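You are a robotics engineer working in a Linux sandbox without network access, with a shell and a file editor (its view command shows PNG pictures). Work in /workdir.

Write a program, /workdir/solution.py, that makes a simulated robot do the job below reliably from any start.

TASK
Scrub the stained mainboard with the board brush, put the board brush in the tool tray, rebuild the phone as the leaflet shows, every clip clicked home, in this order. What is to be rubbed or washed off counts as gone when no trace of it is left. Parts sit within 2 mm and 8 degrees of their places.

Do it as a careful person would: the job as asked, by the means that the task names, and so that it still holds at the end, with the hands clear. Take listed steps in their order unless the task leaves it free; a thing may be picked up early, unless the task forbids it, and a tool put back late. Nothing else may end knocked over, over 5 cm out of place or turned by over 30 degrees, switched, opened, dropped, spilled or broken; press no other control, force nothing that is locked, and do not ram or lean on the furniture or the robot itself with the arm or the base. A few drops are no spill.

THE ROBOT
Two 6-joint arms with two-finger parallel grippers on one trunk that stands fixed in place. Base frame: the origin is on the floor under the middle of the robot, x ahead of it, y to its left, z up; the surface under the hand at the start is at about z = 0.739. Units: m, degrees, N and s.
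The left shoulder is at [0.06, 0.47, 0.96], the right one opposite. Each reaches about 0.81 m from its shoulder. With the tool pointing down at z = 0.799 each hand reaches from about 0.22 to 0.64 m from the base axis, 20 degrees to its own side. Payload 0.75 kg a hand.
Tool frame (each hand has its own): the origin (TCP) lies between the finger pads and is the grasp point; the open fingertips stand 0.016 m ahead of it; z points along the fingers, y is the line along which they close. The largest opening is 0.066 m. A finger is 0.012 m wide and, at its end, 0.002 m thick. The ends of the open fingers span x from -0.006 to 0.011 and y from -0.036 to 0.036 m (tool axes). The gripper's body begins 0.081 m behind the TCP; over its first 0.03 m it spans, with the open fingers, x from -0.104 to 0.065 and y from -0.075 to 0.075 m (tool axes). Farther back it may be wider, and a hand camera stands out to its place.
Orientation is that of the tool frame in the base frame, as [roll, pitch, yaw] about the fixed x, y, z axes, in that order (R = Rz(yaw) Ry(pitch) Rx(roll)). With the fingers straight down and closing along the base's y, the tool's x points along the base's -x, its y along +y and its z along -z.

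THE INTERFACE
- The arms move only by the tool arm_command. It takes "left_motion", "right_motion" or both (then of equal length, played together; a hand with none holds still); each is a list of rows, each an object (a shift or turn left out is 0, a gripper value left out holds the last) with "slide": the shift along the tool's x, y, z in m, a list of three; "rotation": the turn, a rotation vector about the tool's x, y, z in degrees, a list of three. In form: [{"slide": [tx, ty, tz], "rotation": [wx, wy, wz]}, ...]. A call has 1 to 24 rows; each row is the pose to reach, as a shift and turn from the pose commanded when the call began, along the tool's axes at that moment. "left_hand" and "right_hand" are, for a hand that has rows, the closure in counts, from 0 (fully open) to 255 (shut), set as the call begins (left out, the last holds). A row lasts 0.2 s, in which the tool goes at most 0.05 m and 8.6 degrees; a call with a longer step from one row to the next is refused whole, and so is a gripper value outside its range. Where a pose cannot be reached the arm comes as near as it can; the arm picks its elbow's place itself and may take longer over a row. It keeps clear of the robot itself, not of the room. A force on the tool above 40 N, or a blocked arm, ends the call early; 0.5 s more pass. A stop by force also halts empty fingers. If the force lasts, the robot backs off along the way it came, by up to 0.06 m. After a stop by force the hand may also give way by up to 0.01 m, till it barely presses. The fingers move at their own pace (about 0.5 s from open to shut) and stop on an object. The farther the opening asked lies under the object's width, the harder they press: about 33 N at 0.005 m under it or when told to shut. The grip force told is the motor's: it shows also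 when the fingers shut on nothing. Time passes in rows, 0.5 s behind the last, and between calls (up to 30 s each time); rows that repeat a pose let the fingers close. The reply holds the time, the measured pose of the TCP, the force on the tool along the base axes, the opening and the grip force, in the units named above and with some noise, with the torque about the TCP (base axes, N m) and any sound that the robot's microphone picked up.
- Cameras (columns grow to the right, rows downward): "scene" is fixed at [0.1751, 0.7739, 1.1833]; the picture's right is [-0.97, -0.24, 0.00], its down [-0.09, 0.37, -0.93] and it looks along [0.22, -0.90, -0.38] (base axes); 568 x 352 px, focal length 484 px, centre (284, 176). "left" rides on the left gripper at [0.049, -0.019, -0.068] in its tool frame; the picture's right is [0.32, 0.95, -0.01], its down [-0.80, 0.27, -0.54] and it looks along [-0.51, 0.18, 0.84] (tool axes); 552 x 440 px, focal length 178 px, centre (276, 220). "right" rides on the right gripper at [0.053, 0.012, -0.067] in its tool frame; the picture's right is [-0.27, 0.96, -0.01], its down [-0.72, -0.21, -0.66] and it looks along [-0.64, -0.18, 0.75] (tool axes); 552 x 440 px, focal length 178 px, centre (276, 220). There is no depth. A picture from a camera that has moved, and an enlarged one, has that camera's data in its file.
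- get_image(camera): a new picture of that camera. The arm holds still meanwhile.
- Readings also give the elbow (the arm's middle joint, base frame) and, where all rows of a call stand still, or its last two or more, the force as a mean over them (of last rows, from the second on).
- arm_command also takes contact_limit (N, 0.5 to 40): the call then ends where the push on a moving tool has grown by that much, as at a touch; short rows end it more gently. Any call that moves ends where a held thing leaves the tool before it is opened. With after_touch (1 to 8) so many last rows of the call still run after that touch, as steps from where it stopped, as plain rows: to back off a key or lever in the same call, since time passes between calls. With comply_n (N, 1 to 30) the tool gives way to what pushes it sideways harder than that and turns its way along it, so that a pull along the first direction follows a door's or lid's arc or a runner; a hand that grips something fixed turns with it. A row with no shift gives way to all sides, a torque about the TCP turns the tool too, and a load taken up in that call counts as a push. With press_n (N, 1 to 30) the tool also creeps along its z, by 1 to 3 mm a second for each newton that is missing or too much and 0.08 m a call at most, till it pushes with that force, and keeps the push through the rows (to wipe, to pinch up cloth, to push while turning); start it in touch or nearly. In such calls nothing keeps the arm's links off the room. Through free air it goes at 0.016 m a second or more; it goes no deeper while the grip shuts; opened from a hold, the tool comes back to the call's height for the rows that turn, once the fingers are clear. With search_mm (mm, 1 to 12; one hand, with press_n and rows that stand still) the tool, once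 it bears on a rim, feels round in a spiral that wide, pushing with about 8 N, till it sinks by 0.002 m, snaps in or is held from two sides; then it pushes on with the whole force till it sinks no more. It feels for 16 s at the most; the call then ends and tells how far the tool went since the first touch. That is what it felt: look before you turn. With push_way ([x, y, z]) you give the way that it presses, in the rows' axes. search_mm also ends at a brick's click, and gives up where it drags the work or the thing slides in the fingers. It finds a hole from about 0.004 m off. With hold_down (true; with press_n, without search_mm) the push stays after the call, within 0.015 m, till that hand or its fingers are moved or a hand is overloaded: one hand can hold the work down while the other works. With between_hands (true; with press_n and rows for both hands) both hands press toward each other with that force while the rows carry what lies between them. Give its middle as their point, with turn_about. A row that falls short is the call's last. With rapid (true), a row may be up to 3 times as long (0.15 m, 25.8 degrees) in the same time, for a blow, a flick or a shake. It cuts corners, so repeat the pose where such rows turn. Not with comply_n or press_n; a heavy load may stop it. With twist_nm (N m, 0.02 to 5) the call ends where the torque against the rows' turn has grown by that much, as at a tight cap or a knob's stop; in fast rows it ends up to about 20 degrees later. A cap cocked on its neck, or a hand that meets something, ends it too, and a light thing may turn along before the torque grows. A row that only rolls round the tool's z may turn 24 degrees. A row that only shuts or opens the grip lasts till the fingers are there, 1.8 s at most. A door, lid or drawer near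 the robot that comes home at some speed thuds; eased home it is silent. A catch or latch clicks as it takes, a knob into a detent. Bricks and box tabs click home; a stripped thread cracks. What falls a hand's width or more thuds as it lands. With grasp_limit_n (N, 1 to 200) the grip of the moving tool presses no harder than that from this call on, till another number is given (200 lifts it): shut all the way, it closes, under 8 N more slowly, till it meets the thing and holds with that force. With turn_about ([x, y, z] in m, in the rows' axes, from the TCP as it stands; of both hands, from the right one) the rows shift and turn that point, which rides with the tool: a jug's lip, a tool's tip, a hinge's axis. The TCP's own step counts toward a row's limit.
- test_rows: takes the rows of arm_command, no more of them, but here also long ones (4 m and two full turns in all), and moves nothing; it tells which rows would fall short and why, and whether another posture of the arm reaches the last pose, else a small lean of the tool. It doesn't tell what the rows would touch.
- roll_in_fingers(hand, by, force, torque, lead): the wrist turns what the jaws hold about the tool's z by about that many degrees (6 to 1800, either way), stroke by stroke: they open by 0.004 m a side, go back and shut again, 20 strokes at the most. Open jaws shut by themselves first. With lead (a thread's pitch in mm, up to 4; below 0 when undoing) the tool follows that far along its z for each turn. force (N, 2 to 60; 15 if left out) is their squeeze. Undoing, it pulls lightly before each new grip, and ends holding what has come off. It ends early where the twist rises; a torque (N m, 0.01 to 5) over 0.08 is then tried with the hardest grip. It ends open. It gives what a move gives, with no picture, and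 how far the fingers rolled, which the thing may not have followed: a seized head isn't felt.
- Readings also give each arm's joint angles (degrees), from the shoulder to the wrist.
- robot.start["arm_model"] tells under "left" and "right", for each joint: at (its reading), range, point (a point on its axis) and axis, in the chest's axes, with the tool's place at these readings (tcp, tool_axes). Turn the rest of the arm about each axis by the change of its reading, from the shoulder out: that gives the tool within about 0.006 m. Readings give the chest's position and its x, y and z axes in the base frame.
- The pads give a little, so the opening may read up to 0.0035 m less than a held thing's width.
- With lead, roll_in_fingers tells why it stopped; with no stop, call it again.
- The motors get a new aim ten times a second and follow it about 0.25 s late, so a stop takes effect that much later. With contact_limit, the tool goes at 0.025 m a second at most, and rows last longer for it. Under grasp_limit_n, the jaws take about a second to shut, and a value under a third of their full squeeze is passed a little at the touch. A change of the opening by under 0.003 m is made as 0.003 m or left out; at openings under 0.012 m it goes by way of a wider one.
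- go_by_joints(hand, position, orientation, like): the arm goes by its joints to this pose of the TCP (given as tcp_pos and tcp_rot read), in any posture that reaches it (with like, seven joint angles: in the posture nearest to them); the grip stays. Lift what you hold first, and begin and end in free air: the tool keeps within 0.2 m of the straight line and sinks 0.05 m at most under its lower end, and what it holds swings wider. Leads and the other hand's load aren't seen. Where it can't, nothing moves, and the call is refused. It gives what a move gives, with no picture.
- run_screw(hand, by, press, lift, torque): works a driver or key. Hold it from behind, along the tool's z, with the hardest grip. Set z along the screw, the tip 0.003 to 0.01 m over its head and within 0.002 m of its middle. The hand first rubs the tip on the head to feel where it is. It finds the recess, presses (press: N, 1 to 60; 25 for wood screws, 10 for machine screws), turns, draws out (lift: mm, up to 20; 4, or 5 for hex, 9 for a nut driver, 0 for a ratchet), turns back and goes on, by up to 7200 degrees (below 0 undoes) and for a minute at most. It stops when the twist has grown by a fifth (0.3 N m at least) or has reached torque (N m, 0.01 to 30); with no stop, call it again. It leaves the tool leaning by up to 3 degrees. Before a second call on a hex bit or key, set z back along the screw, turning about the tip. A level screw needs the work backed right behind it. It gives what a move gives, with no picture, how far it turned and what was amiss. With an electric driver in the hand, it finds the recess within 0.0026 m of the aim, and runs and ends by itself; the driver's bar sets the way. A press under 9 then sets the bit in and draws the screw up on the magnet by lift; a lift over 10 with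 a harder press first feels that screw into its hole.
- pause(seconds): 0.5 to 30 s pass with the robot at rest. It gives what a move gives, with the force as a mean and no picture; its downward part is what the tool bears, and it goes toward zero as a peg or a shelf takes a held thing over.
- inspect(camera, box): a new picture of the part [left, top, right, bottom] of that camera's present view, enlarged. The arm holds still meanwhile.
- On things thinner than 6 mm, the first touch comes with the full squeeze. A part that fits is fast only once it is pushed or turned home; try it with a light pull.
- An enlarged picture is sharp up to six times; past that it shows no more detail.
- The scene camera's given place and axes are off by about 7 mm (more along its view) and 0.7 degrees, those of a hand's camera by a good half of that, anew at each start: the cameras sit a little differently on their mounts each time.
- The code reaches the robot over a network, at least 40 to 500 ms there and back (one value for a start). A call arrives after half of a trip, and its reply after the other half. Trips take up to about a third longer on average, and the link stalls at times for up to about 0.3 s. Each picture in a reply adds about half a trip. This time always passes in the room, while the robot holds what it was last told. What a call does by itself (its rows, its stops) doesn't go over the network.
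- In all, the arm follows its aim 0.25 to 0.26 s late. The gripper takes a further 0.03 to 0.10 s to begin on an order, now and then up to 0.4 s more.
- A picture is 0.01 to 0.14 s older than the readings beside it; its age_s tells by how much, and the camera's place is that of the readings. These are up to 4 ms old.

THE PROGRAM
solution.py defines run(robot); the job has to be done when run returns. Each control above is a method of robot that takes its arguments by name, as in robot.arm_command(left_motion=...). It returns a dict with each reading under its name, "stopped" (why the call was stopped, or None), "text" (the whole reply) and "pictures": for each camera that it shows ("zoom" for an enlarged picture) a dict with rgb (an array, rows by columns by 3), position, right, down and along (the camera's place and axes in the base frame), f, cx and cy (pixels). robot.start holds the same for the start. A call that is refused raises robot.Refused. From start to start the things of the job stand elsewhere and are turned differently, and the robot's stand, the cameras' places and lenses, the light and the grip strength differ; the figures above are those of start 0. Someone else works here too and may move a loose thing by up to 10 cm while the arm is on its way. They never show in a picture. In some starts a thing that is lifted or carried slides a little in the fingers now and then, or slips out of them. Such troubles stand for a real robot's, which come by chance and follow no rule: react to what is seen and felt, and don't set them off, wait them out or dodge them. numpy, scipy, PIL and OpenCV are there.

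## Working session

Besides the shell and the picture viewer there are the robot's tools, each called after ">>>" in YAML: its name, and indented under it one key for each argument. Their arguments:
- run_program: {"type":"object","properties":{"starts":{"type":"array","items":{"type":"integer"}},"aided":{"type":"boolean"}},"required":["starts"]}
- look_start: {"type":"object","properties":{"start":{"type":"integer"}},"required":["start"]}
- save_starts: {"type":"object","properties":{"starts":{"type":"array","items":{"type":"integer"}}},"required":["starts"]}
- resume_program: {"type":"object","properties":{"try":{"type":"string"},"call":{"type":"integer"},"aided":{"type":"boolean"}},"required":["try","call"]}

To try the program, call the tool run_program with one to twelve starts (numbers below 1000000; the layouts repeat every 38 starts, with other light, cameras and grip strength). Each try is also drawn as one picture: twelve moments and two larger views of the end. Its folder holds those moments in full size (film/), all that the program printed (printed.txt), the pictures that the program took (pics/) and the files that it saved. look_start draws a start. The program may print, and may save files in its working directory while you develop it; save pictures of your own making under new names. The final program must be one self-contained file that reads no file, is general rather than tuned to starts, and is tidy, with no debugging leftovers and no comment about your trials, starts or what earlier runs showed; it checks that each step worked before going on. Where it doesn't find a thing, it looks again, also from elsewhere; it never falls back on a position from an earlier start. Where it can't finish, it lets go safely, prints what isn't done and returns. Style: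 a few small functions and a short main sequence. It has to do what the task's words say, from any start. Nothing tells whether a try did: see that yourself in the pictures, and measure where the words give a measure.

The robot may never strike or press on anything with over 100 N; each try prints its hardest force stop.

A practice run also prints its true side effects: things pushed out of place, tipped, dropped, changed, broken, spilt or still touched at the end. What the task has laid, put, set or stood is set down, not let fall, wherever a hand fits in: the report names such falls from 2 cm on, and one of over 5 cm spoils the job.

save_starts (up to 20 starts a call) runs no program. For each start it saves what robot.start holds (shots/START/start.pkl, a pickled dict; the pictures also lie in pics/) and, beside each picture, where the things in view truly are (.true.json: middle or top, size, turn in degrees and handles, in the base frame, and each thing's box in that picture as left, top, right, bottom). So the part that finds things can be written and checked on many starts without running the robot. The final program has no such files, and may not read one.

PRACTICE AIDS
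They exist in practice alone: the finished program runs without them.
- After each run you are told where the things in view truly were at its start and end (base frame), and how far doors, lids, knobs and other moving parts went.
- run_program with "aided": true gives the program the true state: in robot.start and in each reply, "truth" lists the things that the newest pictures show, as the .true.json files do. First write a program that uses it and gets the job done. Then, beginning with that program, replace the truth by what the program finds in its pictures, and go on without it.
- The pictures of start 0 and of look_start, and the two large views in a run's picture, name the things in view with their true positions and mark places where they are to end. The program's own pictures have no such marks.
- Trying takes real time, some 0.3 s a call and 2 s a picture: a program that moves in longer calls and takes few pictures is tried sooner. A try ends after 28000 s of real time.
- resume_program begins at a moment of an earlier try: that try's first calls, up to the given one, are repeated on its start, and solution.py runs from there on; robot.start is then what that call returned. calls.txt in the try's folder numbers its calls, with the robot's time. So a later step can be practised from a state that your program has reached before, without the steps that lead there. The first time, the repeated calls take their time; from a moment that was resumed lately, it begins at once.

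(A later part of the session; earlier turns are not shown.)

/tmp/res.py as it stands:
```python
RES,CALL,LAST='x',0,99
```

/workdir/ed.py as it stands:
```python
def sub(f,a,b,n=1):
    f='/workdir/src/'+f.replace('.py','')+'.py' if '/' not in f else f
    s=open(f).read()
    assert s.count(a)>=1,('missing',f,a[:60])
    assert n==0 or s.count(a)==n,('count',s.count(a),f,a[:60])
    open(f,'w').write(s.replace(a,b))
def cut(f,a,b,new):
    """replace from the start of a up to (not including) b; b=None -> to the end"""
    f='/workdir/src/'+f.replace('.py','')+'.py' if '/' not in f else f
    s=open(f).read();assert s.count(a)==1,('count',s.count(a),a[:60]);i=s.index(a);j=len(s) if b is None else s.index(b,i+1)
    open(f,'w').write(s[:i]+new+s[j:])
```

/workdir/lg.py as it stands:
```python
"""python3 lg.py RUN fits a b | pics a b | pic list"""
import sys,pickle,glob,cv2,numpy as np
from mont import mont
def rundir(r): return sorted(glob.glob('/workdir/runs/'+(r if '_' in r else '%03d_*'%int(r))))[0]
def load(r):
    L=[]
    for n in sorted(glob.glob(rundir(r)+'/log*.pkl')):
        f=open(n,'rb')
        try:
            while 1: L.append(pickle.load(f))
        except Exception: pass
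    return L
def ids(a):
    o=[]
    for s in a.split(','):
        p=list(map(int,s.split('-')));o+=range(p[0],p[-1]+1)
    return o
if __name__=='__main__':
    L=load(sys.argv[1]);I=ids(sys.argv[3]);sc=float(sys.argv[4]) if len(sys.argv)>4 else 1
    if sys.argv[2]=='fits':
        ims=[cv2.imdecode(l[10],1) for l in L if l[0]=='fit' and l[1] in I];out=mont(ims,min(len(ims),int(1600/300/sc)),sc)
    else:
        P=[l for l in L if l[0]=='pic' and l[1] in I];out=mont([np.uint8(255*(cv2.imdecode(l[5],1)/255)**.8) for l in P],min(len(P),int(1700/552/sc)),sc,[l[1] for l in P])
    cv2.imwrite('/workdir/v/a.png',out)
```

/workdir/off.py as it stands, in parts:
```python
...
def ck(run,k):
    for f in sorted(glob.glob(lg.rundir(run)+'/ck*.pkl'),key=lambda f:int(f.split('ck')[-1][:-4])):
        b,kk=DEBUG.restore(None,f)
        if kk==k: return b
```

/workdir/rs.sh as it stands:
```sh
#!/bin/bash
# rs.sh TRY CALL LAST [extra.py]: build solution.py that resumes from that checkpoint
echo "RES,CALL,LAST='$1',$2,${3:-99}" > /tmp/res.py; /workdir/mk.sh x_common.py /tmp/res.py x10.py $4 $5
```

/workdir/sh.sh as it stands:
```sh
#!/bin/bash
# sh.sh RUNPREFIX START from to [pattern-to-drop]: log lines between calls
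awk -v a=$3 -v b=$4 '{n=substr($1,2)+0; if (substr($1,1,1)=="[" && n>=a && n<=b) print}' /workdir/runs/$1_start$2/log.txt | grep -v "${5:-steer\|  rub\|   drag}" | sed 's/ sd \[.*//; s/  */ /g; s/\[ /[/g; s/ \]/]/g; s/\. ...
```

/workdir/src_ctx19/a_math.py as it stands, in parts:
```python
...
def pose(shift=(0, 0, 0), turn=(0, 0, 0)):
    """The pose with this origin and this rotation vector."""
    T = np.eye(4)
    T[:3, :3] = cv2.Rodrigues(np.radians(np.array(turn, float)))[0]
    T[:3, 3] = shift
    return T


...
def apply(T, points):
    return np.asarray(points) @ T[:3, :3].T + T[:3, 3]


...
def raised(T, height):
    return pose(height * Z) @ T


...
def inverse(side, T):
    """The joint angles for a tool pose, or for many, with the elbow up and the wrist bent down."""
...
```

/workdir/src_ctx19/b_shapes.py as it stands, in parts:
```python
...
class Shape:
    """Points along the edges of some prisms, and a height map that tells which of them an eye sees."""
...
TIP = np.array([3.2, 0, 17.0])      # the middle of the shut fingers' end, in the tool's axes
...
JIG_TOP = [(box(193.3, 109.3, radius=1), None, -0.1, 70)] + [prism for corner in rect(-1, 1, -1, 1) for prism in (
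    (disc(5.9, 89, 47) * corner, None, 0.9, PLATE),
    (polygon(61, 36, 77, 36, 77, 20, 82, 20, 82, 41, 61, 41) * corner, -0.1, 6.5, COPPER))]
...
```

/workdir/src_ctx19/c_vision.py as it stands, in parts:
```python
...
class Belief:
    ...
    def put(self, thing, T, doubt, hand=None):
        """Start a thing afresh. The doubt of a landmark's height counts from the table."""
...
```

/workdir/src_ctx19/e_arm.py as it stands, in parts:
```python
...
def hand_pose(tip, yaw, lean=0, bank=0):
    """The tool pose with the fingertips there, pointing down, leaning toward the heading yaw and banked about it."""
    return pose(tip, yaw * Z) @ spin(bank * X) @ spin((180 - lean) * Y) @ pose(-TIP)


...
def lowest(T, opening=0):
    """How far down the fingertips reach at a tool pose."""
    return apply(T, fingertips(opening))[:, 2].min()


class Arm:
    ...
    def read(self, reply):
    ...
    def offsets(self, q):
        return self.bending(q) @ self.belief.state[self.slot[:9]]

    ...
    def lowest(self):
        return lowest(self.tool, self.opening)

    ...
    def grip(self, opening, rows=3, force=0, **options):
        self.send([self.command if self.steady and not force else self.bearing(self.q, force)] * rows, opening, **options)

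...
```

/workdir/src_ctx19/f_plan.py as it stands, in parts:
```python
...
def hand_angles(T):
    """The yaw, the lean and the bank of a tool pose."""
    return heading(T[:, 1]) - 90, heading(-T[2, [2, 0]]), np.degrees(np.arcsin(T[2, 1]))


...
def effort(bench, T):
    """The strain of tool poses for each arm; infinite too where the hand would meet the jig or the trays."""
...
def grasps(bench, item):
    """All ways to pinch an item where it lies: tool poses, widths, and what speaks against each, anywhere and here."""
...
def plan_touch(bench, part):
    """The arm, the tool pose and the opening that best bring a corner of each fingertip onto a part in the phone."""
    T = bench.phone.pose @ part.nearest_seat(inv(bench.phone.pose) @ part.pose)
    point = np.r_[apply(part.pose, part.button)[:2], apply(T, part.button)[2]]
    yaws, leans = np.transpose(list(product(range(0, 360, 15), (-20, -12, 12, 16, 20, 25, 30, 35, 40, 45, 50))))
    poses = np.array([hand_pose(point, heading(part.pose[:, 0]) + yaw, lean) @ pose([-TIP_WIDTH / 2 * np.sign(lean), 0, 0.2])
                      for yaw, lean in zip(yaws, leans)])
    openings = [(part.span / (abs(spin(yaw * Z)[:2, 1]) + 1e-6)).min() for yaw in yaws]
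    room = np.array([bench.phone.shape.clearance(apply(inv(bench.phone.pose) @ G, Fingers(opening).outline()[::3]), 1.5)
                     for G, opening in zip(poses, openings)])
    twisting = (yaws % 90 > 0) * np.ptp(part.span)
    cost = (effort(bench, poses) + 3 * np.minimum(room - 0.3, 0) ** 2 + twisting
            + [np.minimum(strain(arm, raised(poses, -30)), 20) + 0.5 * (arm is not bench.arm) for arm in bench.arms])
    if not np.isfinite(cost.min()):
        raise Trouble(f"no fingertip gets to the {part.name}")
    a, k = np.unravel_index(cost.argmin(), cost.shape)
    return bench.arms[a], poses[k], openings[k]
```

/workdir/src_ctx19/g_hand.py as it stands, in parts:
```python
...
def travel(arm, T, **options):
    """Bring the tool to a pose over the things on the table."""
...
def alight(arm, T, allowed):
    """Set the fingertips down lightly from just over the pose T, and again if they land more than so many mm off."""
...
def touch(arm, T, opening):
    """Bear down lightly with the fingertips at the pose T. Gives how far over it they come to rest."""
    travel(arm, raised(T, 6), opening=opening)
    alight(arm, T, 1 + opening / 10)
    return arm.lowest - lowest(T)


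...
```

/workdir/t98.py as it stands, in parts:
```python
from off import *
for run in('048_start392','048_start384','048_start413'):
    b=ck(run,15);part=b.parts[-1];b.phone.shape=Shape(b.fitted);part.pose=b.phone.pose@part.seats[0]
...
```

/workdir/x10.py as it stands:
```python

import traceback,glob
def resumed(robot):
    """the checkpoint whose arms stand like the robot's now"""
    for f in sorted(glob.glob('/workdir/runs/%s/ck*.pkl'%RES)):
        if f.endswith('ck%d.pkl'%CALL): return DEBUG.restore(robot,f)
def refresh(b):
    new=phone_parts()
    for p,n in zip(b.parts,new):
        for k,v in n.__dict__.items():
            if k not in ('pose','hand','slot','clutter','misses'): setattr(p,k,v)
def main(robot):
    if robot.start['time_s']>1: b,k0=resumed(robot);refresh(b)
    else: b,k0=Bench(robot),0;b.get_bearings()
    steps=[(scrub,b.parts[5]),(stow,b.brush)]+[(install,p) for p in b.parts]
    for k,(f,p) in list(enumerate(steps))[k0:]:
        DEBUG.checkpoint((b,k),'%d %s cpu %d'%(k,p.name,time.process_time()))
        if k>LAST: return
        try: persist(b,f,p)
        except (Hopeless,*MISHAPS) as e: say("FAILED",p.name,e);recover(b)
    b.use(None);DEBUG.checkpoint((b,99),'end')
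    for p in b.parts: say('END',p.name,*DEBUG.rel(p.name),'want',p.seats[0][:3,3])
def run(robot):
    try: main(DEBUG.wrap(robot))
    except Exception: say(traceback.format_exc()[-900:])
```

```bash
cd /workdir && grep -h -A12 "MISFIT.* wide" runs/04[678]_*/log.txt | grep "\] touch" | awk '{print $NF}' | sort -n | tr '\n' ' '; cat > t99.py <<'E'
from off import *
L=lg.load('048_start389')
b=ck('048_start389',6)
for m in L:
    if m[0]=='move' and 1228<=m[1]<=1243: print(m[1],np.round(apply(inv(b.phone.pose)@m[6],TIP),1),np.round(hand_angles(m[6])),np.round(m[5]),'%.1f'%m[9])
print(set(m[0] for m in L))
P=[m for m in L if m[0]=='pic'];print([type(x) for x in P[0]])
E
timeout 100 python3 -u t99.py; sed -n '/^JIG_TOP/,/^PRISMS/p' src/b_shapes.py | cut -c1-170; grep -n -A2 '"wide camera"' src/b_shapes.py | cut -c1-200
```

```text
-3.61 -2.80 -2.75 -1.10 -0.97 -0.64 -0.51 0.17 0.39 0.44 0.64 0.71 0.80 0.93 0.96 1.05 1.11 1.13 1.18 1.22 1.23 1.24 1.25 1.28 1.29 1.34 1.36 1.37 1.39 1.39 1.40 1.43 1.48 1.49 1.49 1.52 1.56 1.58 1.59 1.59 1.62 1.65 1.67 1228 [-45.6  23.2  14.5] [-44.  21.   0.] [-2.  2. -1.] 7.8
1229 [-43.5  23.8  15.1] [-44.  22.  -0.] [ 1. -1. -0.] 7.8
1230 [-44.   23.7  10.6] [-44.  22.  -0.] [ 2. -2.  7.] 7.8
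1231 [-43.6  24.3  15. ] [-44.  22.  -0.] [ 5. -4. -5.] 7.8
1232 [-43.   24.8  15. ] [-44.  22.  -0.] [-2.  2.  1.] 7.8
1233 [-43.4  24.5  10.4] [-44.  22.  -0.] [ 3. -3.  7.] 7.8
1234 [-43.4  24.7  10.1] [-44.  22.  -0.] [-4.  4. 10.] 7.8
1235 [-44.   24.8   8.8] [-44.  22.  -0.] [-7.  7. 13.] 7.8
1236 [-44.   24.9   8.5] [-44.  22.  -0.] [-8.  7. 19.] 7.8
1237 [-43.8  24.8   9.2] [-44.  22.  -0.] [ 10. -11.   2.] 7.8
1238 [-45.8  23.8  16.5] [-44.  21.  -0.] [ 0. -1. -7.] 7.8
1239 [-388.7  103.5  272.2] [-34.  -0.  -0.] [-2.  1. -6.] 66.0
1242 [-240.6  -67.2  269.9] [-34.  -1.   0.] [-8.  9. -5.] 66.0
{'fit', 'watch', 'pic', 'move', 'steer', 'scan'}
[<class 'str'>, <class 'int'>, <class 'float'>, <class 'float'>, <class 'float'>, <class 'numpy.ndarray'>, <class 'str'>, <class 'numpy.ndarray'>, <class 'numpy.ndarray'>, <class 'numpy.ndarray'>, <class 'numpy.float64'>, <class 'numpy.float64'>, <class 'numpy.ndarray'>]
JIG_TOP = [(box(193.3, 109.3, radius=1), None, -0.1, 70)] + [prism for corner in rect(-1, 1, -1, 1) for prism in (
    (disc(5.9, 89, 47) * corner, None, 0.9, PLATE),
    (polygon(61, 36, 77, 36, 77, 20, 82, 20, 82, 41, 61, 41) * corner, -0.1, 6.5, COPPER))]

FRAME = (
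    [(box(147, 65, radius=3.5), None, FLOOR, GREY), ([box(152, 70, radius=6), box(147, 65, radius=3.5)], None, 8.8, DARK),
     (rect(-52, -32, -22, 6), None, FLOOR + .02, ORANGE),
     (rect(-20, 46, -19, -9), None, FLOOR + .02, WHITE), (rect(-20, 46, 17, 27), None, FLOOR + .02, WHITE)]
    + [([box(length + 2, width + 2, x, y), box(length, width, x, y)], FLOOR, FLOOR + 1.8, 35)
       for length, width, x, y in ((14, 14, -63.5, 22), (12, 12, -48, 22), (9, 9, -67, 6.5),
                                   (8.5, 15, -67, -8), (11, 11, -67, -24))]
    + [(rect(*rib), FLOOR, FLOOR + 2.4, 35)
       for rib in ((-60.3, -59.3, -32.5, 12.8), (-25.55, -24.55, -25, 32.5), (51, 52, -25, 32.5),
                   (-25, 51, -25, -24), (52, 73.5, 3.5, 4.5))])


def camera(width, body, barrel, height, lens, colour):
    return [(box(width, width), 0, body, colour), (disc(barrel), body, height, DARK),
            (disc(lens), None, height + .02, 36)]


def capped(outline, height, colour, cap, cap_colour):
    return [(outline, 0, height, colour), (cap, None, height + .02, cap_colour)]


PRISMS = {
197:    "wide camera": camera(10.75, 4.4, 8.75, 6.3, 5.15, GOLD),
198-    "main camera": camera(12.7, 4.5, 10.3, 6.6, 6.15, None),
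199-    "stained mainboard": [
```

```bash
cd /workdir; cat > t99.py <<'E'
from off import *
L=lg.load('048_start389')
b=ck('048_start389',6)
for m in L:
    if m[0]=='move' and 1217<=m[1]<=1227: print(m[1],np.round(apply(inv(b.phone.pose)@m[6],TIP),1),np.round(hand_angles(m[6])),np.round(m[5]),'%.1f %.1f'%(m[9],m[10]))
import re
for run in ('048_start389','048_start387','048_start385'):
  M={m[1]:m for m in lg.load(run) if m[0]=='move'};o=[]
  for l in open('runs/%s/log.txt'%run):
    if 'MISFIT' in l: n=l.split()[4]
    if '] touch' in l: k=int(l[1:].split()[0]);o.append('%s %.1f/%.0f'%(n[:4],M[k][9],M[k][10]))
  print(*o,sep=', ')
E
timeout 100 python3 -u t99.py
```

```text
1217 [-13.8  26.4  19.8] [-44.  19.   0.] [-15.  18.   2.] 66.0 0.1
1221 [-43.3  26.9  27.9] [-44.  20.  -0.] [ 14. -17.  -4.] 38.1 0.1
1222 [-44.4  23.4  10.7] [-44.  19.  -0.] [ 2. -2.  4.] 10.0 0.1
1223 [-42.7  24.6  17.7] [-44.  20.   0.] [ 12. -13.  -5.] 7.8 12.9
1224 [-44.5  24.7  14.1] [-44.  20.   0.] [ 2. -2.  3.] 7.8 12.7
1225 [-43.2  24.4  19.4] [-44.  21.   0.] [ 14. -14.  -4.] 7.8 13.1
1226 [-45.6  23.5  11.2] [-44.  21.   0.] [ 4. -5.  2.] 7.8 13.1
1227 [-43.6  24.3  17.2] [-44.  22.   0.] [ 10. -12.  -4.] 7.8 13.1
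self 0.0/26, coin 0.0/24, earp 0.0/19, wide 7.8/13, main 9.4/18, main 0.0/23, stai 17.9/0, loud 10.0/0, loud 9.9/0
self 0.0/25, coin 0.0/19, earp 0.0/19, earp 0.0/12, earp 0.0/23, earp 0.0/19, earp 0.0/26, wide 0.0/20, main 0.0/25, stai 17.9/0, loud 9.8/1, char 9.8/0, flat 56.3/0, link 0.0/23, boar 22.7/0, fing 0.0/19, back 42.0/0, back 42.0/0, came 30.0/1
self 0.0/27, coin 0.0/26, earp 0.0/25, wide 0.0/18, main 0.0/26, stai 17.9/0, loud 10.6/0, char 10.6/0, flat 43.0/0, flat 39.6/0, flat 41.4/0, link 0.0/9, boar 15.0/0, fing 0.0/21, back 31.5/0, came 29.9/0
```

```bash
cd /workdir && cat > e52.py <<'E'
from ed import *
sub('g_hand','''    travel(arm, raised(T, 6), opening=opening)
    alight(arm, T, 1 + opening / 10)
''','''    arm.grip(opening, 8)
    travel(arm, raised(T, 6))
    alight(arm, T, 1 + opening / 35)
''')
sub('f_plan','''    twisting = (yaws % 90 > 0) * np.ptp(part.span)
''','''    twisting = np.ptp(part.span) * ((yaws % 90 > 0) + abs(np.sin(np.radians(2 * yaws))) * openings / 20)
''')
E
python3 e52.py
W=135 ./sh.sh 048 413 2060 2380 "fit \|steer\|TEXT\|rose\|CHANGES" | head -44; echo; W=135 ./sh.sh 048 384 2640 3010 "fit \|steer\|TEXT\|rose\|CHANGES\|before" | head -50
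```

```text
[2061] load 0.68 0.77
[2074] load 0.72 0.76
[2081] load 0.72 0.73
[2081] hover [0.32 -0.01 3.03 -0.45 0.77 -0.01] [5.1 -3.4 -2.]
[2096] MISFIT 325 fingerprint sensor q 0.67 c 0.00 [-0.3 -0.1 1.6 -0.5 -0.3 -1.7] [-36.1 -0.3 9 -57.] tilt 0
[2110] touch left [0.33 0.07 1.42] height 1.39
[2113] press [-33 16 1.] [-0.65 0.19 -1.46] 7:-0.1/10 12:-1.5/18C 17:-1.5/23C
[2127] MISFIT 331 fingerprint sensor q 0.70 c 0.00 [-0.1 -0 0.6 -0.2 0.2 0.4] [-36.1 -0.3 8 -57.] tilt 0
[2127] CHECKPOINT 14 back cover cpu 248
[2136] INSPECT 332 back cover h280 score 1.54 like 2 [683.6 -221.7 19.5] off 4 tilt 0 yaw -88 true [687 -220.] 0 -88.0
[2142] INSPECT 333 back cover h126 score 1.59 like 2 [684.4 -221.4 17.8] off 1 tilt 1 yaw -88 true [687 -220.] 0 -88.0
[2149] TROUBLE no arm can carry the back cover to its place
[2158] INSPECT 334 back cover h126 score 1.57 like 2 [684.5 -221.5 17.7] off 0 tilt 0 yaw -88 true [687 -220.] 0 -88.0
[2165] TROUBLE no arm can carry the back cover to its place
[2174] INSPECT 335 back cover h126 score 1.59 like 2 [684.7 -221.6 17.3] off 0 tilt 0 yaw -88 true [687 -220.] 0 -88.0
[2181] TROUBLE no arm can carry the back cover to its place
[2190] INSPECT 336 back cover h126 score 1.57 like 2 [684.1 -221.6 18.2] off 1 tilt 0 yaw -88 true [687 -220.] 0 -88.0
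[2197] TROUBLE no arm can carry the back cover to its place
[2206] INSPECT 337 back cover h126 score 1.58 like 2 [684.5 -221.4 17.8] off 0 tilt 0 yaw -88 true [687 -220.] 0 -88.0
[2213] plan back cover right STOP [2 45 0.] [22 45 0.] 32.3 cost 14.0
[2234] FEEL back cover -0.97 lean 45 right [-3.4 -2 6.5]
[2253] before [-1 0.09 0.53 0.52 0.94 0.64] low 0.66 [4.6 2.2 -1.4]
[2254] SHUT back cover 31.6 of 32.3
[2257] TROUBLE stopped in row 4 (right hand): the held thing left the tool; the commanded pose is now the measured one
[2266] INSPECT 343 back cover h126 score 1.44 like 2 [682.8 -216.6 17.7] off 4 tilt 0 yaw -90 true [685 -215.] 0 -89.0
[2273] TROUBLE no arm can carry the back cover to its place
[2283] INSPECT 344 back cover h126 score 1.59 like 2 [682.4 -216.7 18.2] off 0 tilt 0 yaw -90 true [685 -215.] 0 -89.0
[2290] TROUBLE no arm can carry the back cover to its place
[2299] INSPECT 345 back cover h126 score 1.60 like 2 [682.5 -216.9 18.] off 0 tilt 0 yaw -90 true [685 -215.] 0 -89.0
[2306] plan back cover right STOP [0 45 0.] [23 45 0.] 32.3 cost 16.6
[2327] FEEL back cover -0.82 lean 45 right [0.3 0.8 5.5]
[2350] before [-0.2 -0.32 -0.13 0.13 0.51 -0.12] low 0.56 [2.6 1.5 -0.8]
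[2351] SHUT back cover 31.6 of 32.3
[2370] INSPECT 351 back cover h126 score 1.72 like 2 [410.6 74.3 -0.7] off 3 tilt 1 yaw -66 true [409 74.] 0 -65.0
[2370] plan back cover left direct [-66 10 0.] [-76 10 -0.] 48.8 cost 0.6

[2659] FEEL back cover -0.16 lean 0 left [-4.7 7 9.1]
[2662] SHUT back cover 48.0 of 48.8
[2677] INSPECT 405 back cover h126 score 1.61 like 2 [411.3 89.2 -2.6] off 2 tilt 1 yaw -14 true [416 93.] 0 -14.0
[2677] plan back cover left direct [-104 -25 0.] [-201 -25 0.] 32.3 cost 4.7
[2698] FEEL back cover -0.38 lean -25 left [-2.9 2.7 9.2]
[2701] SHUT back cover 31.6 of 32.3
[2705] load 0.88 0.88
[2706] TROUBLE stopped in row 16 (left hand): the held thing left the tool; the commanded pose is now the measured one
[2718] INSPECT 412 back cover h126 score 1.32 like 2 [456.8 -12.4 19.7] off 26 tilt 19 yaw -84 true [464 -12.] 19 -85.0
[2725] plan back cover left STOP [-83 5 18.] [-87 -0 0.] 48.8 cost 2.0
[2748] SHUT back cover 23.4 of 48.8
[2750] TROUBLE the back cover left the tool
[2759] INSPECT 417 back cover h126 score 1.31 like 2 [459.3 -15.6 15.4] off 1 tilt 21 yaw -89 true [464 -12.] 21 -88.0
[2766] plan back cover left STOP [-267 -5 -20.] [89 1 0.] 48.8 cost 2.8
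[2788] SHUT back cover 14.4 of 48.8
[2790] TROUBLE the back cover left the tool
[2800] INSPECT 422 back cover h126 score 1.33 like 2 [461.8 -15.8 15.8] off 1 tilt 21 yaw -92 true [466 -12.] 21 -91.0
[2807] plan back cover left STOP [-2 10 -5.] [-1 -11 0.] 32.3 cost 3.2
[2828] SHUT back cover 9.4 of 32.3
[2830] TROUBLE the back cover left the tool
[2839] INSPECT 427 back cover h126 score 1.29 like 2 [461 -14 14.6] off 3 tilt 21 yaw -93 true [466 -10.] 21 -92.0
[2853] INSPECT 428 back cover h126 score 0.04 like 2 [494.6 -54.3 16.] off 37 tilt 21 yaw 177 true [466 -10.] 21 -92.0
[2866] INSPECT 429 back cover h280 score 1.32 like 2 [457.1 -9.2 20.] off 2 tilt 21 yaw -91 true [466 -10.] 21 -92.0
[2873] INSPECT 430 back cover h126 score 1.23 like 2 [458.8 -10.8 18.7] off 3 tilt 21 yaw -91 true [466 -10.] 21 -92.0
[2879] INSPECT 431 back cover h280 score 0.70 like 2 [384.6 -104.7 18.8] off 7 tilt 1 yaw -91 true [466 -10.] 21 -92.0
[2893] INSPECT 432 back cover h280 score 1.32 like 2 [456.7 -9.6 20.5] off 2 tilt 21 yaw -91 true [466 -10.] 21 -92.0
[2900] INSPECT 433 back cover h126 score 1.23 like 2 [458.9 -10.8 18.7] off 3 tilt 21 yaw -91 true [466 -10.] 21 -92.0
[2906] INSPECT 434 back cover h280 score 0.71 like 2 [384.2 -104 20.5] off 9 tilt 0 yaw -92 true [466 -10.] 21 -92.0
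[2912] INSPECT 435 back cover h126 score 1.19 like 2 [458.7 -11.1 19.4] off 6 tilt 21 yaw -91 true [466 -10.] 21 -92.0
[2920] plan back cover left STOP [-181 -10 4.] [-179 11 0.] 32.3 cost 3.3
[2945] SHUT back cover 9.4 of 32.3
[2947] TROUBLE the back cover left the tool
[2957] INSPECT 440 back cover h126 score 1.31 like 2 [460.2 -12.8 15.2] off 2 tilt 21 yaw -93 true [465 -9.] 22 -93.0
[2964] plan back cover right STOP [88 25 -21.] [85 30 -0.] 48.8 cost 4.0
[2987] SHUT back cover 48.0 of 48.8
[3001] INSPECT 445 back cover h126 score 1.61 like 2 [358.3 54.7 2.6] off 2 tilt 1 yaw -95 true [366 56.] 0 -95.0
[3001] plan back cover left direct [-5 25 0.] [-21 25 -0.] 32.3 cost 4.2
```

```bash
cd /workdir && ./rs.sh x 0; cat > t100.py <<'E'
from off import *
b=ck('048_start413',14);p=b.parts[12];arm=b.arms[1];b.phone.shape=Shape(JIG_TOP+b.fitted)
print(np.round(arm.offsets(np.array([0,62,45,0,45,0])),1),b.belief.table)
b.belief.put(p,pose([684.4,-221.4,b.belief.table+17.8],-88*Z),np.ones(6));p.clutter=lambda x:0
starts,w,ag,here=grasps(b,p);e=effort(b,starts)
for G,wi,h,c in zip(starts,w,here,e.T):
    a=hand_angles(G)
    if abs(a[0])<10 and a[1]>32: print(np.round(a),wi,round(h,1),np.round(c,1),np.round(inverse('right',G)-arm.offsets(np.array([0,62,45,0,45,0])),1))
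print(np.isfinite(e).sum(1))
for yaw in (2,12,17,26):
  for lean in(35,40,45,50):
    G=hand_pose([682,-162,b.belief.table+18],yaw,lean);print(yaw,lean,np.round(inverse('right',G)-arm.offsets(np.array([0,62,45,0,45,0]))),end='; ')
  print()
E
timeout 100 python3 -u t100.py; grep -h "plan back cover" runs/04[3-8]_*/log.txt | awk '{print $NF}' | sort -n | tail -14 | tr '\n' ' '; grep -l "no arm" runs/04[3-8]_*/log.txt
```

```text
[-1.7 -0.3  0.3  4.6  1.2  0.8] 736.7337576499185
16.6 18.1 19.6 22.0 25.2 27.5 31.2 33.7 35.2 36.7 36.8 39.2 41.0 45.2 runs/043_start164/log.txt
runs/047_start316/log.txt
runs/048_start413/log.txtTraceback (most recent call last):
  File "/workdir/t100.py", line 5, in <module>
    starts,w,ag,here=grasps(b,p);e=effort(b,starts)
                     ~~~~~~^^^^^
  File "/workdir/solution.py", line 1348, in grasps
    centre, closing = apply(item.pose, [grip.x, grip.y, item.waist]), (item.pose @ spin(grip.yaw * Z))[:3, 1]
                                        ^^^^^^
AttributeError: 'tuple' object has no attribute 'x'
```

```bash
cd /workdir && sed -i 's/p=b.parts\[12\];/p=phone_parts()[12];/' t100.py; timeout 100 python3 -u t100.py; grep -H "plan back cover" runs/04[3-8]_*/log.txt | awk '$NF>12' | sed 's/runs.//; s/.log.txt//; s/  */ /g' | cut -c1-130 | awk -F: '!s[$1]++'; grep -h "no arm" runs/043_start164/log.txt runs/047_start316/log.txt | cut -c1-100 | head -5
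```

```text
[-1.7 -0.3  0.3  4.6  1.2  0.8] 736.7337576499185
[ 2. 35.  0.] 32.3 0.0 [inf 3.2] [ 32.7  67.9  37.8 -27.7  43.9  40.4]
[ 2. 40.  0.] 32.3 0.0 [inf 1.6] [ 33.5  64.6  46.7 -36.7  35.7  49.5]
[ 2. 45.  0.] 32.3 0.0 [inf 1.8] [ 34.2  62.7  53.2 -48.9  29.7  61.7]
[ 2. 50.  0.] 32.3 0.8 [inf 2.5] [ 34.9  61.7  58.2 -64.7  26.   77.6]
[0 6]
2 35 [ 33.  67.  40. -29.  43.  42.]; 2 40 [ 34.  64.  49. -38.  35.  51.]; 2 45 [ 34.  62.  55. -50.  29.  64.]; 2 50 [ 35.  62.  59. -67.  26.  80.]; 
12 35 [ 31.  64.  46. -21.  36.  27.]; 12 40 [ 32.  62.  54. -29.  27.  35.]; 12 45 [ 32.  60.  60. -43.  20.  49.]; 12 50 [ 32.  59.  65. -67.  15.  73.]; 
17 35 [ 30.  63.  48. -16.  34.  18.]; 17 40 [ 30.  61.  55. -22.  24.  24.]; 17 45 [ 31.  59.  61. -34.  16.  37.]; 17 50 [ 31.  58.  66. -62.  10.  65.]; 
26 35 [28. 63. 49. -5. 32. -0.]; 26 40 [28. 60. 57. -5. 22.  0.]; 26 45 [28. 59. 63. -6. 12.  1.]; 26 50 [28. 58. 67. -9.  3.  4.]; 
047_start308:[2829 3892s] plan back cover right STOP [-2. 30. 0.] [-222. 30. 0.] 32.3 cost 15.4
048_start384:[2573 3468s] plan back cover right STOP [-183. -30. 0.] [-54. -30. 0.] 32.3 cost 15.5
048_start413:[2213 3070s] plan back cover right STOP [ 2. 45. 0.] [22. 45. 0.] 32.3 cost 14.0
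[3432 4518s] TROUBLE no arm can carry the camera bezel to its place
[3448 4538s] TROUBLE no arm can carry the camera bezel to its place
[3464 4558s] TROUBLE no arm can carry the camera bezel to its place
[3480 4579s] TROUBLE no arm can carry the camera bezel to its place
[3496 4599s] TROUBLE no arm can carry the camera bezel to its place
```

```bash
cd /workdir && W=125 ./sh.sh 048 416 1800 2040 "fit \|steer\|TEXT\|rose\|CHANGES\|INSPECT" | sed 's/stopped in row.*/left/' | head -34; echo; W=135 ./sh.sh 048 402 1420 1660 "fit \|steer\|TEXT\|rose\|CHANGES" | head -22; W=135 ./sh.sh 048 402 620 730 "fit \|steer\|TEXT\|rose\|CHANGES" | head -16
```

```text
[1818] FEEL board shield -0.40 lean 15 right [-5.6 -2.8 10.]
[1823] before [0.72 0.62 -0.55 -0.19 0.06 -0.23] low -1.49 [2.3 0.1 0.2]
[1824] SHUT board shield 31.7 of 32.4
[1839] plan board shield left direct [-144 5 0.] [-15 5 0.] 32.4 cost 0.7
[1860] FEEL board shield -0.35 lean 5 left [-0.5 1.7 11.6]
[1862] before [0.35 -2.38 -0.25 0.52 -0.02 -0.01] low 0.29 [-2 4 6.2]
[1863] SHUT board shield 31.7 of 32.4
[1865] TROUBLE left
[1874] plan board shield left direct [35 -5 0.] [-195 -5 -0.] 32.4 cost 1.0
[1892] FEEL board shield -0.74 lean -5 left [1.9 -2 8.4]
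[1894] before [0.53 1.73 -0.07 -0.59 0.15 -0.25] low 0.20 [-1.7 3.2 6.4]
[1895] SHUT board shield 31.7 of 32.4
[1897] TROUBLE left
[1907] plan board shield left direct [35 5 0.] [-195 5 -0.] 32.4 cost 2.7
[1925] FEEL board shield -0.89 lean 5 left [1.7 -1.3 11.4]
[1927] before [0.64 1.56 -0.37 -0.74 0.09 -0.19] low 0.37 [-2.7 2.9 4.6]
[1928] SHUT board shield 31.7 of 32.4
[1930] TROUBLE left
[1939] plan board shield left direct [-144 5 0.] [-15 5 0.] 32.4 cost 2.7
[1958] FEEL board shield -0.25 lean 5 left [0.4 -0.2 12.]
[1960] before [0.55 -1.94 -0.14 0.57 0.36 -0.13] low 0.21 [-3 5 5.7]
[1961] SHUT board shield 31.5 of 32.4
[1963] TROUBLE left
[1972] plan board shield left direct [36 -25 0.] [-195 -25 -0.] 32.4 cost 3.4
[1990] FEEL board shield -0.60 lean -25 left [-5.2 4.7 11.1]
[1993] before [-0.08 -0.62 -0.27 -0.76 0.28 0.53] low 0.22 [-3.1 4.6 6.3]
[1994] SHUT board shield 31.5 of 32.4
[1996] TROUBLE left
[2005] plan board shield left direct [-145 30 0.] [-15 30 0.] 32.4 cost 3.8
[2023] FEEL board shield -0.03 lean 30 left [0 1.4 10.6]
[2025] before [0.66 0.79 -0.34 0.09 0.21 0.36] low 0.04 [-5.3 5.7 6.9]
[2026] SHUT board shield 31.7 of 32.4
[2030] load 0.72 0.72

[1424] INSPECT 215 charging board h280 score 1.05 like 2 [517.2 113.3 17.5] off 2 tilt 0 yaw 72 true [517 121.] 0 73.0
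[1430] INSPECT 216 charging board h63 score 1.39 like 2 [517.7 115.3 15.5] off 2 tilt 1 yaw 72 true [517 121.] 0 73.0
[1437] plan charging board left STOP [-18 5 0.] [-36 5 0.] 19.85 cost 6.4
[1457] FEEL charging board 0.02 lean 5 left [-3.1 2 12.2]
[1481] TROUBLE the fingers do not get round the charging board
[1490] INSPECT 221 charging board h63 score 1.41 like 2 [517.8 115.2 15.] off 1 tilt 1 yaw 72 true [517 121.] 0 73.0
[1497] plan charging board left STOP [-108 5 0.] [-108 5 0.] 34.85 cost 8.6
[1516] FEEL charging board 0.95 lean 5 left [-8.5 6.1 9.2]
[1540] TROUBLE the fingers do not get round the charging board
[1549] INSPECT 226 charging board h63 score 1.40 like 2 [517.7 115.1 15.3] off 1 tilt 1 yaw 72 true [517 121.] 0 73.0
[1557] plan charging board left STOP [72 -5 0.] [-5 -5 0.] 34.85 cost 10.6
[1576] FEEL charging board -0.27 lean -5 left [7 -5.2 9.5]
[1600] TROUBLE the fingers do not get round the charging board
[1609] INSPECT 231 charging board h63 score 1.40 like 2 [517.4 115.3 15.6] off 1 tilt 1 yaw 72 true [517 121.] 0 73.0
[1616] plan charging board left STOP [-198 -5 0.] [-169 -5 0.] 19.85 cost 12.8
[1635] FEEL charging board -0.13 lean -5 left [-8.1 6.4 11.1]
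[1647] before [-0.61 -0.13 0.16 0.12 -0.13 0.01] low -0.00 [9.3 -6.9 -1.4]
[1648] SHUT charging board 19.1 of 19.9
[624] INSPECT 85 earpiece h53 score 1.68 like 2 [587.6 46.1 15.8] off 2 tilt 1 yaw 105 true [588 54.] 0 -75.0
[631] plan earpiece left direct [-255 -35 0.] [-245 -35 -0.] 13.8 cost 4.4
[652] FEEL earpiece -1.44 lean -34 left [-13.8 7.8 10.5]
[660] before [0.37 -0.32 -0.07 -0.06 -0.24 -0.01] low 1.14 [8.4 -3.7 -2.1]
[661] SHUT earpiece 13.3 of 13.8
[665] load 0.90 0.90
[665] TROUBLE the wrist cannot turn the earpiece that far
[679] INSPECT 92 earpiece h53 score 1.84 like 2 [343.5 130 1.9] off 1 tilt 1 yaw 6 true [343 134.] 0 -174.0
[679] plan earpiece left direct [-174 25 0.] [-65 25 0.] 13.8 cost 2.6
[691] TROUBLE the earpiece is not where it was
[700] INSPECT 95 earpiece h53 score -0.00 like 2 [350.3 127.4 9.4] off 8 tilt 0 yaw -1 true [306 205.] 0 -176.0
[711] INSPECT 96 earpiece h53 score 1.85 like 2 [307.6 201.1 1.9] off 3 tilt 2 yaw 4 true [306 205.] 0 -176.0
[718] plan earpiece left STOP [-86 0 0.] [-66 0 0.] 7.4 cost 2.7
```

```bash
cd /workdir && cat > t101.py <<'E'
import re,glob,sys
import numpy as np
num=lambda s:np.array(s.split(),float)
R=[]
for f in sorted(glob.glob('runs/04[3-9]_*/log.txt')+glob.glob('runs/05*/log.txt')):
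    L=[l for l in open(f).read().splitlines()];z=None
    for i,l in enumerate(L):
        if 'INSPECT' in l and 'shield' in l: z=num(re.findall(r'\[([^\[\]]*)\]',l)[1])[2];tl=int(l.split('tilt')[1].split()[0])
        if '] plan' in l: pl=l
        if '] before' in l: bf=l
        if 'SHUT board shield' in l and z<6 and tl<5:
            for m in L[i+1:]:
                if 'TROUBLE' in m or 'MISFIT' in m or 'INSPECT' in m: break
            b=num(re.findall(r'\[([^\[\]]*)\]',bf)[1]);a=num(re.findall(r'\[([^\[\]]*)\]',pl)[1])
            bank=b[3]*np.cos(np.radians(a[1]))-b[5]*np.sin(np.radians(a[1]))
            R.append((abs(bank),'%s:%s lean %.0f w %s y %.1f bank %.2f low %s %s'%(f[5:8],f.split('start')[1][:-8],a[1],l.split()[-1],b[1],bank,bf.split('low')[1].split()[0],'DROP +%d'%(int(m[1:].split()[0])-int(l[1:].split()[0])) if 'TROUBLE' in m else '')))
for r in sorted(R): print(r[1])
E
timeout 60 python3 t101.py
```

```text
043:167 lean 10 w 42.8 y 0.2 bank 0.00 low 0.02 
043:168 lean 30 w 42.8 y 0.3 bank -0.00 low 0.07 DROP +13
043:164 lean 45 w 32.4 y -0.9 bank 0.01 low -0.07 
043:154 lean 5 w 32.4 y -2.0 bank 0.03 low 0.31 
043:160 lean -10 w 32.4 y -1.6 bank -0.04 low 0.16 
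043:180 lean -25 w 32.4 y -2.6 bank -0.04 low 0.04 
046:269 lean 0 w 32.4 y 0.2 bank 0.05 low -1.95 
043:167 lean 20 w 32.4 y -0.1 bank -0.06 low 0.15 
044:219 lean 35 w 42.8 y 1.6 bank -0.07 low -0.06 DROP +20
048:416 lean 30 w 32.4 y 0.8 bank -0.10 low 0.04 
048:384 lean 25 w 32.4 y -0.6 bank 0.10 low 0.09 
046:270 lean 25 w 32.4 y 0.1 bank -0.11 low 0.05 DROP +9
044:193 lean 35 w 32.4 y -0.7 bank 0.11 low -0.04 
043:158 lean 5 w 32.4 y 0.5 bank -0.15 low -0.69 
048:383 lean 35 w 32.4 y 0.7 bank -0.15 low 0.10 
046:269 lean 35 w 32.4 y 0.8 bank -0.16 low 0.36 DROP +6
046:278 lean 45 w 32.4 y 2.7 bank -0.16 low 0.06 
043:181 lean 35 w 42.8 y -1.0 bank 0.16 low -0.06 DROP +18
047:316 lean 45 w 32.4 y -0.3 bank -0.17 low 0.30 
043:154 lean 0 w 32.4 y 0.5 bank -0.17 low -0.06 DROP +3
046:295 lean 35 w 42.8 y 2.1 bank -0.18 low -0.13 
046:281 lean -20 w 32.4 y -0.4 bank -0.18 low 0.05 
048:410 lean 5 w 32.4 y 0.9 bank 0.19 low 0.06 
043:168 lean 20 w 32.4 y -0.0 bank 0.19 low 0.02 DROP +2
047:333 lean 35 w 42.8 y -0.9 bank 0.22 low 0.08 DROP +18
043:168 lean -20 w 32.4 y -0.5 bank -0.23 low 0.02 DROP +6
043:158 lean 5 w 32.4 y -0.9 bank -0.23 low 0.08 
047:337 lean 15 w 32.4 y -0.8 bank -0.24 low 0.20 
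046:283 lean 20 w 32.4 y -1.1 bank 0.32 low 0.11 
047:325 lean -35 w 32.4 y 0.5 bank 0.32 low 0.13 
043:167 lean -20 w 32.4 y -1.4 bank 0.34 low -0.13 DROP +5
048:413 lean 15 w 32.4 y 2.2 bank -0.36 low 0.12 
044:198 lean 15 w 32.4 y 1.7 bank -0.37 low 0.12 
048:395 lean 20 w 32.4 y -0.7 bank 0.38 low 0.18 
043:167 lean 20 w 32.4 y 0.7 bank -0.41 low 0.02 DROP +5
047:333 lean 5 w 32.4 y 0.1 bank -0.45 low 0.10 
048:416 lean -25 w 32.4 y -0.6 bank -0.46 low 0.22 DROP +2
047:308 lean 25 w 32.4 y -0.2 bank 0.52 low -0.00 
048:416 lean 5 w 32.4 y -2.4 bank 0.52 low 0.29 DROP +2
043:154 lean -15 w 32.4 y -2.6 bank 0.55 low 0.13 DROP +2
048:416 lean 5 w 32.4 y -1.9 bank 0.58 low 0.21 DROP +2
046:281 lean -20 w 32.4 y 0.8 bank -0.59 low -0.02 DROP +5
048:416 lean -5 w 32.4 y 1.7 bank -0.61 low 0.20 DROP +2
046:278 lean 45 w 32.4 y 0.6 bank 0.62 low -0.16 DROP +27
046:278 lean 45 w 32.4 y 2.8 bank -0.68 low 0.25 DROP +14
043:160 lean 15 w 32.4 y 0.3 bank -0.71 low 0.31 DROP +2
048:416 lean 5 w 32.4 y 1.6 bank -0.72 low 0.37 DROP +2
048:395 lean -20 w 32.4 y 1.6 bank -0.96 low 0.20 DROP +2
047:337 lean -15 w 32.4 y 2.5 bank -1.46 low 0.09 DROP +0
```

```bash
cd /workdir && cat > t102.py <<'E'
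from off import *
L=lg.load('048_start416')
for a,b in((1854,1864),(1887,1896),(1920,1929)):
  for m in L:
    if m[0]=='move' and a<=m[1]<=b: print(m[1],'q',np.round(m[4][[0,3,5]],2),'c-q',np.round((m[3]-m[4])[[0,3,5]],2),'bank %.2f z %.2f'%(hand_angles(m[6])[2],lowest(m[6],m[9])),'F',np.round(m[5][2]),'%.0f'%m[9])
  print()
E
timeout 100 python3 -u t102.py; grep "fit.*shield" runs/048_start416/log.txt | sed 's/  */ /g; s/\[ /[/g; s/ \]/]/g; s/ [0-9]*s\]/]/; s/pic [0-9]* //' | awk '{n=substr($1,2)+0; if (n>1840&&n<1896) print}' | cut -c1-150
```

```text
1854 q [ 56.32   3.81 -91.88] c-q [-0.4   0.3  -0.28] bank -0.31 z 788.99 F 2.0 42
1855 q [ 56.09   4.81 -92.7 ] c-q [-0.11 -0.13 -0.04] bank -0.31 z 748.39 F 3.0 42
1858 q [ 56.09   4.61 -92.7 ] c-q [ 0.05 -0.    0.16] bank 0.04 z 748.20 F 0.0 42
1859 q [ 56.08   4.62 -92.68] c-q [ 0.06  0.12 -0.14] bank -0.49 z 743.69 F 5.0 42
1860 q [ 56.07   4.62 -92.68] c-q [ 0.05  0.02 -0.  ] bank -0.46 z 743.47 F 12.0 42
1861 q [ 56.08   4.62 -92.68] c-q [ 0.04  0.07 -0.  ] bank -0.51 z 743.50 F 6.0 42
1863 q [ 56.09   4.63 -92.67] c-q [0.04 0.03 0.  ] bank -0.29 z 743.61 F 7.0 32

1887 q [55.29  4.71 86.41] c-q [ 0.18 -0.05 -0.06] bank 0.90 z 748.15 F 3.0 42
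1890 q [55.31  4.7  86.32] c-q [ 0.03  0.09 -0.3 ] bank 0.34 z 747.65 F 0.0 42
1891 q [55.31  4.81 86.32] c-q [ 0.04  0.01 -0.09] bank 0.66 z 744.16 F 3.0 42
1892 q [55.3   4.81 86.32] c-q [ 0.05 -0.02 -0.  ] bank 0.57 z 743.62 F 8.0 42
1893 q [55.3   4.81 86.32] c-q [ 0.05  0.07 -0.  ] bank 0.61 z 743.66 F 6.0 42
1895 q [55.29  4.86 86.3 ] c-q [ 0.05 -0.05  0.02] bank 0.56 z 743.52 F 5.0 32

1920 q [59.69 -8.24 98.81] c-q [ 0.11 -0.14 -0.  ] bank 0.66 z 748.99 F 4.0 42
1923 q [59.69 -8.32 98.63] c-q [ 0.04 -0.04 -0.19] bank 0.26 z 749.05 F -0.0 42
1924 q [59.68 -8.21 98.62] c-q [ 0.06 -0.1   0.12] bank 0.74 z 743.63 F 3.0 42
1925 q [59.67 -8.22 98.62] c-q [ 0.05  0.21 -0.  ] bank 0.68 z 743.22 F 11.0 42
1926 q [59.7  -8.23 98.7 ] c-q [ 0.02  0.1  -0.07] bank 0.73 z 743.31 F 5.0 42
1928 q [59.68 -8.22 98.72] c-q [ 0.06  0.13 -0.02] bank 0.65 z 743.30 F 6.0 32

[1850] fit 298 l board shield q 0.84 s 2.5 [-0.05 0.73 -1.77 0.63 0.59 0.15] sd [2.57 2.57 2.8 0.36 0.36 2.]
[1853] fit 299 l board shield q 0.84 s 2.3 [-0.3 -0.2 0.35 -0.17 -0.22 -0.28] sd [0.73 0.7 1.68 0.2 0.23 0.14]
[1857] fit 300 l board shield q 0.76 s 1.5 [0.44 -0.21 -0.15 -0.13 0.04 0.1] sd [0.57 0.76 1.02 0.14 0.18 0.22]
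[1862] fit 301 l board shield q 0.76 s 0.8 [-0.06 -0.26 0.36 -0.07 0.02 0.02] sd [0.55 0.75 0.86 0.11 0.15 0.22]
[1864] fit 302 l board shield held q 0.74 s 0.7 [-0.01 -0.28 0.43 -0.17 0.3 -0.08] sd [0.52 0.73 0.82 1. 1. 1.5]
[1882] fit 304 l board shield q 0.87 s 1.4 [0.3 -0.93 1. -0.4 -0.21 0.24] sd [2.58 2.54 2.84 0.36 0.36 2.]
[1885] fit 305 l board shield q 0.77 s 2.7 [0.4 0.42 -0.65 0.08 0.53 -0.05] sd [0.76 0.47 1.76 0.24 0.22 0.15]
[1889] fit 306 l board shield q 0.82 s 0.9 [0.43 -0.33 -0.26 -0.03 -0. -0.03] sd [0.57 0.61 1.07 0.15 0.18 0.22]
[1894] fit 307 l board shield q 0.79 s 0.8 [0.05 0.03 0.42 -0.06 0.03 -0.07] sd [0.54 0.61 0.92 0.13 0.16 0.22]
```

```bash
cd /workdir && cat > t102.py <<'E'
from off import *
import sys
L=lg.load(sys.argv[1]);a,b=map(int,sys.argv[2:4])
for m in L:
    if m[0]=='move' and a<=m[1]<=b: print(m[1],'q',np.round(m[4][[1,2,4]],1),'c-q',np.round((m[3]-m[4])[:5],1),np.round(apply(m[6],TIP),1),'F',np.round(m[5]),'%.0f'%m[9])
E
timeout 100 python3 -u t102.py 048_start402 1453 1472 | sed 's/  */ /g'; grep "fit.*charg\|steer" runs/048_start402/log.txt | sed 's/  */ /g; s/\[ /[/g; s/ \]/]/g; s/ [0-9]*s\]/]/; s/pic [0-9]* //' | awk '{n=substr($1,2)+0; if (n>1440&&n<1483) print}' | cut -c1-200
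```

```text
1453 q [57.6 52.9 67.2] c-q [-0. -2.5 -0.4 0. -0.5] [516.4 118. 754.6] F [ 3. -2. -6.] 34
1454 q [57.3 52.9 66.9] c-q [-0. -2.4 -0.4 -0. -0.2] [517.3 115.9 757.3] F [ 6. -6. -6.] 34
1455 q [57.3 53.1 66.6] c-q [-0. -1.4 -0.6 -0.2 0.2] [517.9 116. 757.1] F [11. -8. -2.] 34
1456 q [58.7 53.4 65. ] c-q [ 0. -0.3 -0.8 -0.1 -0.1] [517.1 116.7 741.5] F [-4. 4. 3.] 34
1457 q [58.7 53.5 64.9] c-q [ 0. 0.4 -0.1 0.1 0.2] [517.4 116.7 741.4] F [-3. 2. 12.] 34
1458 q [58.7 53.4 64.9] c-q [ 0. -0.4 -0.3 -0. -0. ] [517.4 116.6 741.4] F [ 2. -1. 5.] 34
1459 q [57.6 53.4 65.9] c-q [-0. -2.2 -0.7 0.1 0. ] [517.6 116.3 752.2] F [11. -9. -5.] 34
1462 q [57.9 53.4 65.7] c-q [ 0. -0.5 -0.4 -0.1 -0.1] [517.4 116.5 749.4] F [-5. 4. 2.] 34
1463 q [57.7 53.4 65.7] c-q [-0. -2.3 -0.4 0.2 0. ] [518.1 116.5 751.2] F [11. -8. -5.] 34
1464 q [57.7 53.5 65.4] c-q [ 0. -0.4 -0.5 0.2 0.3] [518.6 115.7 751.3] F [ 1. -1. 3.] 34
1465 q [58. 53.5 65.8] c-q [ 0. -0.6 -0.4 -0.1 -0. ] [516.1 116.7 748.2] F [-7. 5. 3.] 34
1466 q [57.7 53.5 65.6] c-q [-0. -2.3 -0.4 -0. -0.1] [517.8 116.1 751.3] F [ 14. -11. -6.] 34
1467 q [57.6 53.5 65.5] c-q [ 0. -0.3 -0.4 0. 0.1] [518.3 115.8 751.8] F [ 2. -1. 4.] 34
1468 q [57.7 53.9 65.2] c-q [ 0. -0.4 -0.8 0.1 0.4] [517.3 116.7 749.3] F [1. 0. 3.] 34
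1469 q [57.4 53.9 65.2] c-q [ 0. -2.2 -0.4 0. 0. ] [518. 115.8 752. ] F [ 17. -12. -5.] 34
1470 q [57.6 53.9 65.1] c-q [ 0. -0.5 -0.4 -0. 0.1] [517.8 116.2 749.9] F [ 2. -1. 4.] 34
1471 q [57.7 53.9 65.3] c-q [-0. -2.4 -0.4 0. 0. ] [517.1 116.5 749.4] F [10. -7. -7.] 34
1472 q [57.7 53.9 65.6] c-q [-0. -2.5 -0.4 -0.1 -0.3] [516.1 116.9 749.2] F [ 1. -1. -6.] 34
[1445] fit 217 l charging board q 0.73 s 0.7 [0.5 -0.51 -0.17 -0.22 -0.06 -0.18] sd [2.63 2.6 3.12 0.36 0.36 2.]
[1448] fit 218 l charging board q 0.76 s 1.7 [0.17 0.41 -0.96 -0.09 0.06 0.01] sd [0.99 0.86 2.36 0.27 0.29 0.19]
[1452] fit 219 l charging board q 0.71 s 1.4 [0.68 -0.06 -0.47 -0.09 0.06 0.04] sd [0.61 1.05 1.56 0.19 0.23 0.23]
[1455] steer 3 from [3.21 0.28 2.82 0.06 -0.79 0.05] to [-0.21 0.26 -0.25 -0.01 0.22 0.05] q [38. 57. 53. -4. 67. 20.]
[1461] fit 220 l charging board q 0.72 s 0.8 [-0.14 0.03 -0.4 -0.04 0.03 0.02] sd [0.59 1.03 1.45 0.16 0.21 0.23]
[1481] steer 20 from [-0.04 0.01 -1.64 0.01 0.27 0.16] to [4.93 1.32 -0.99 0.36 -0.13 -0.04] q [38. 57. 55. -4. 65. 20.]
```

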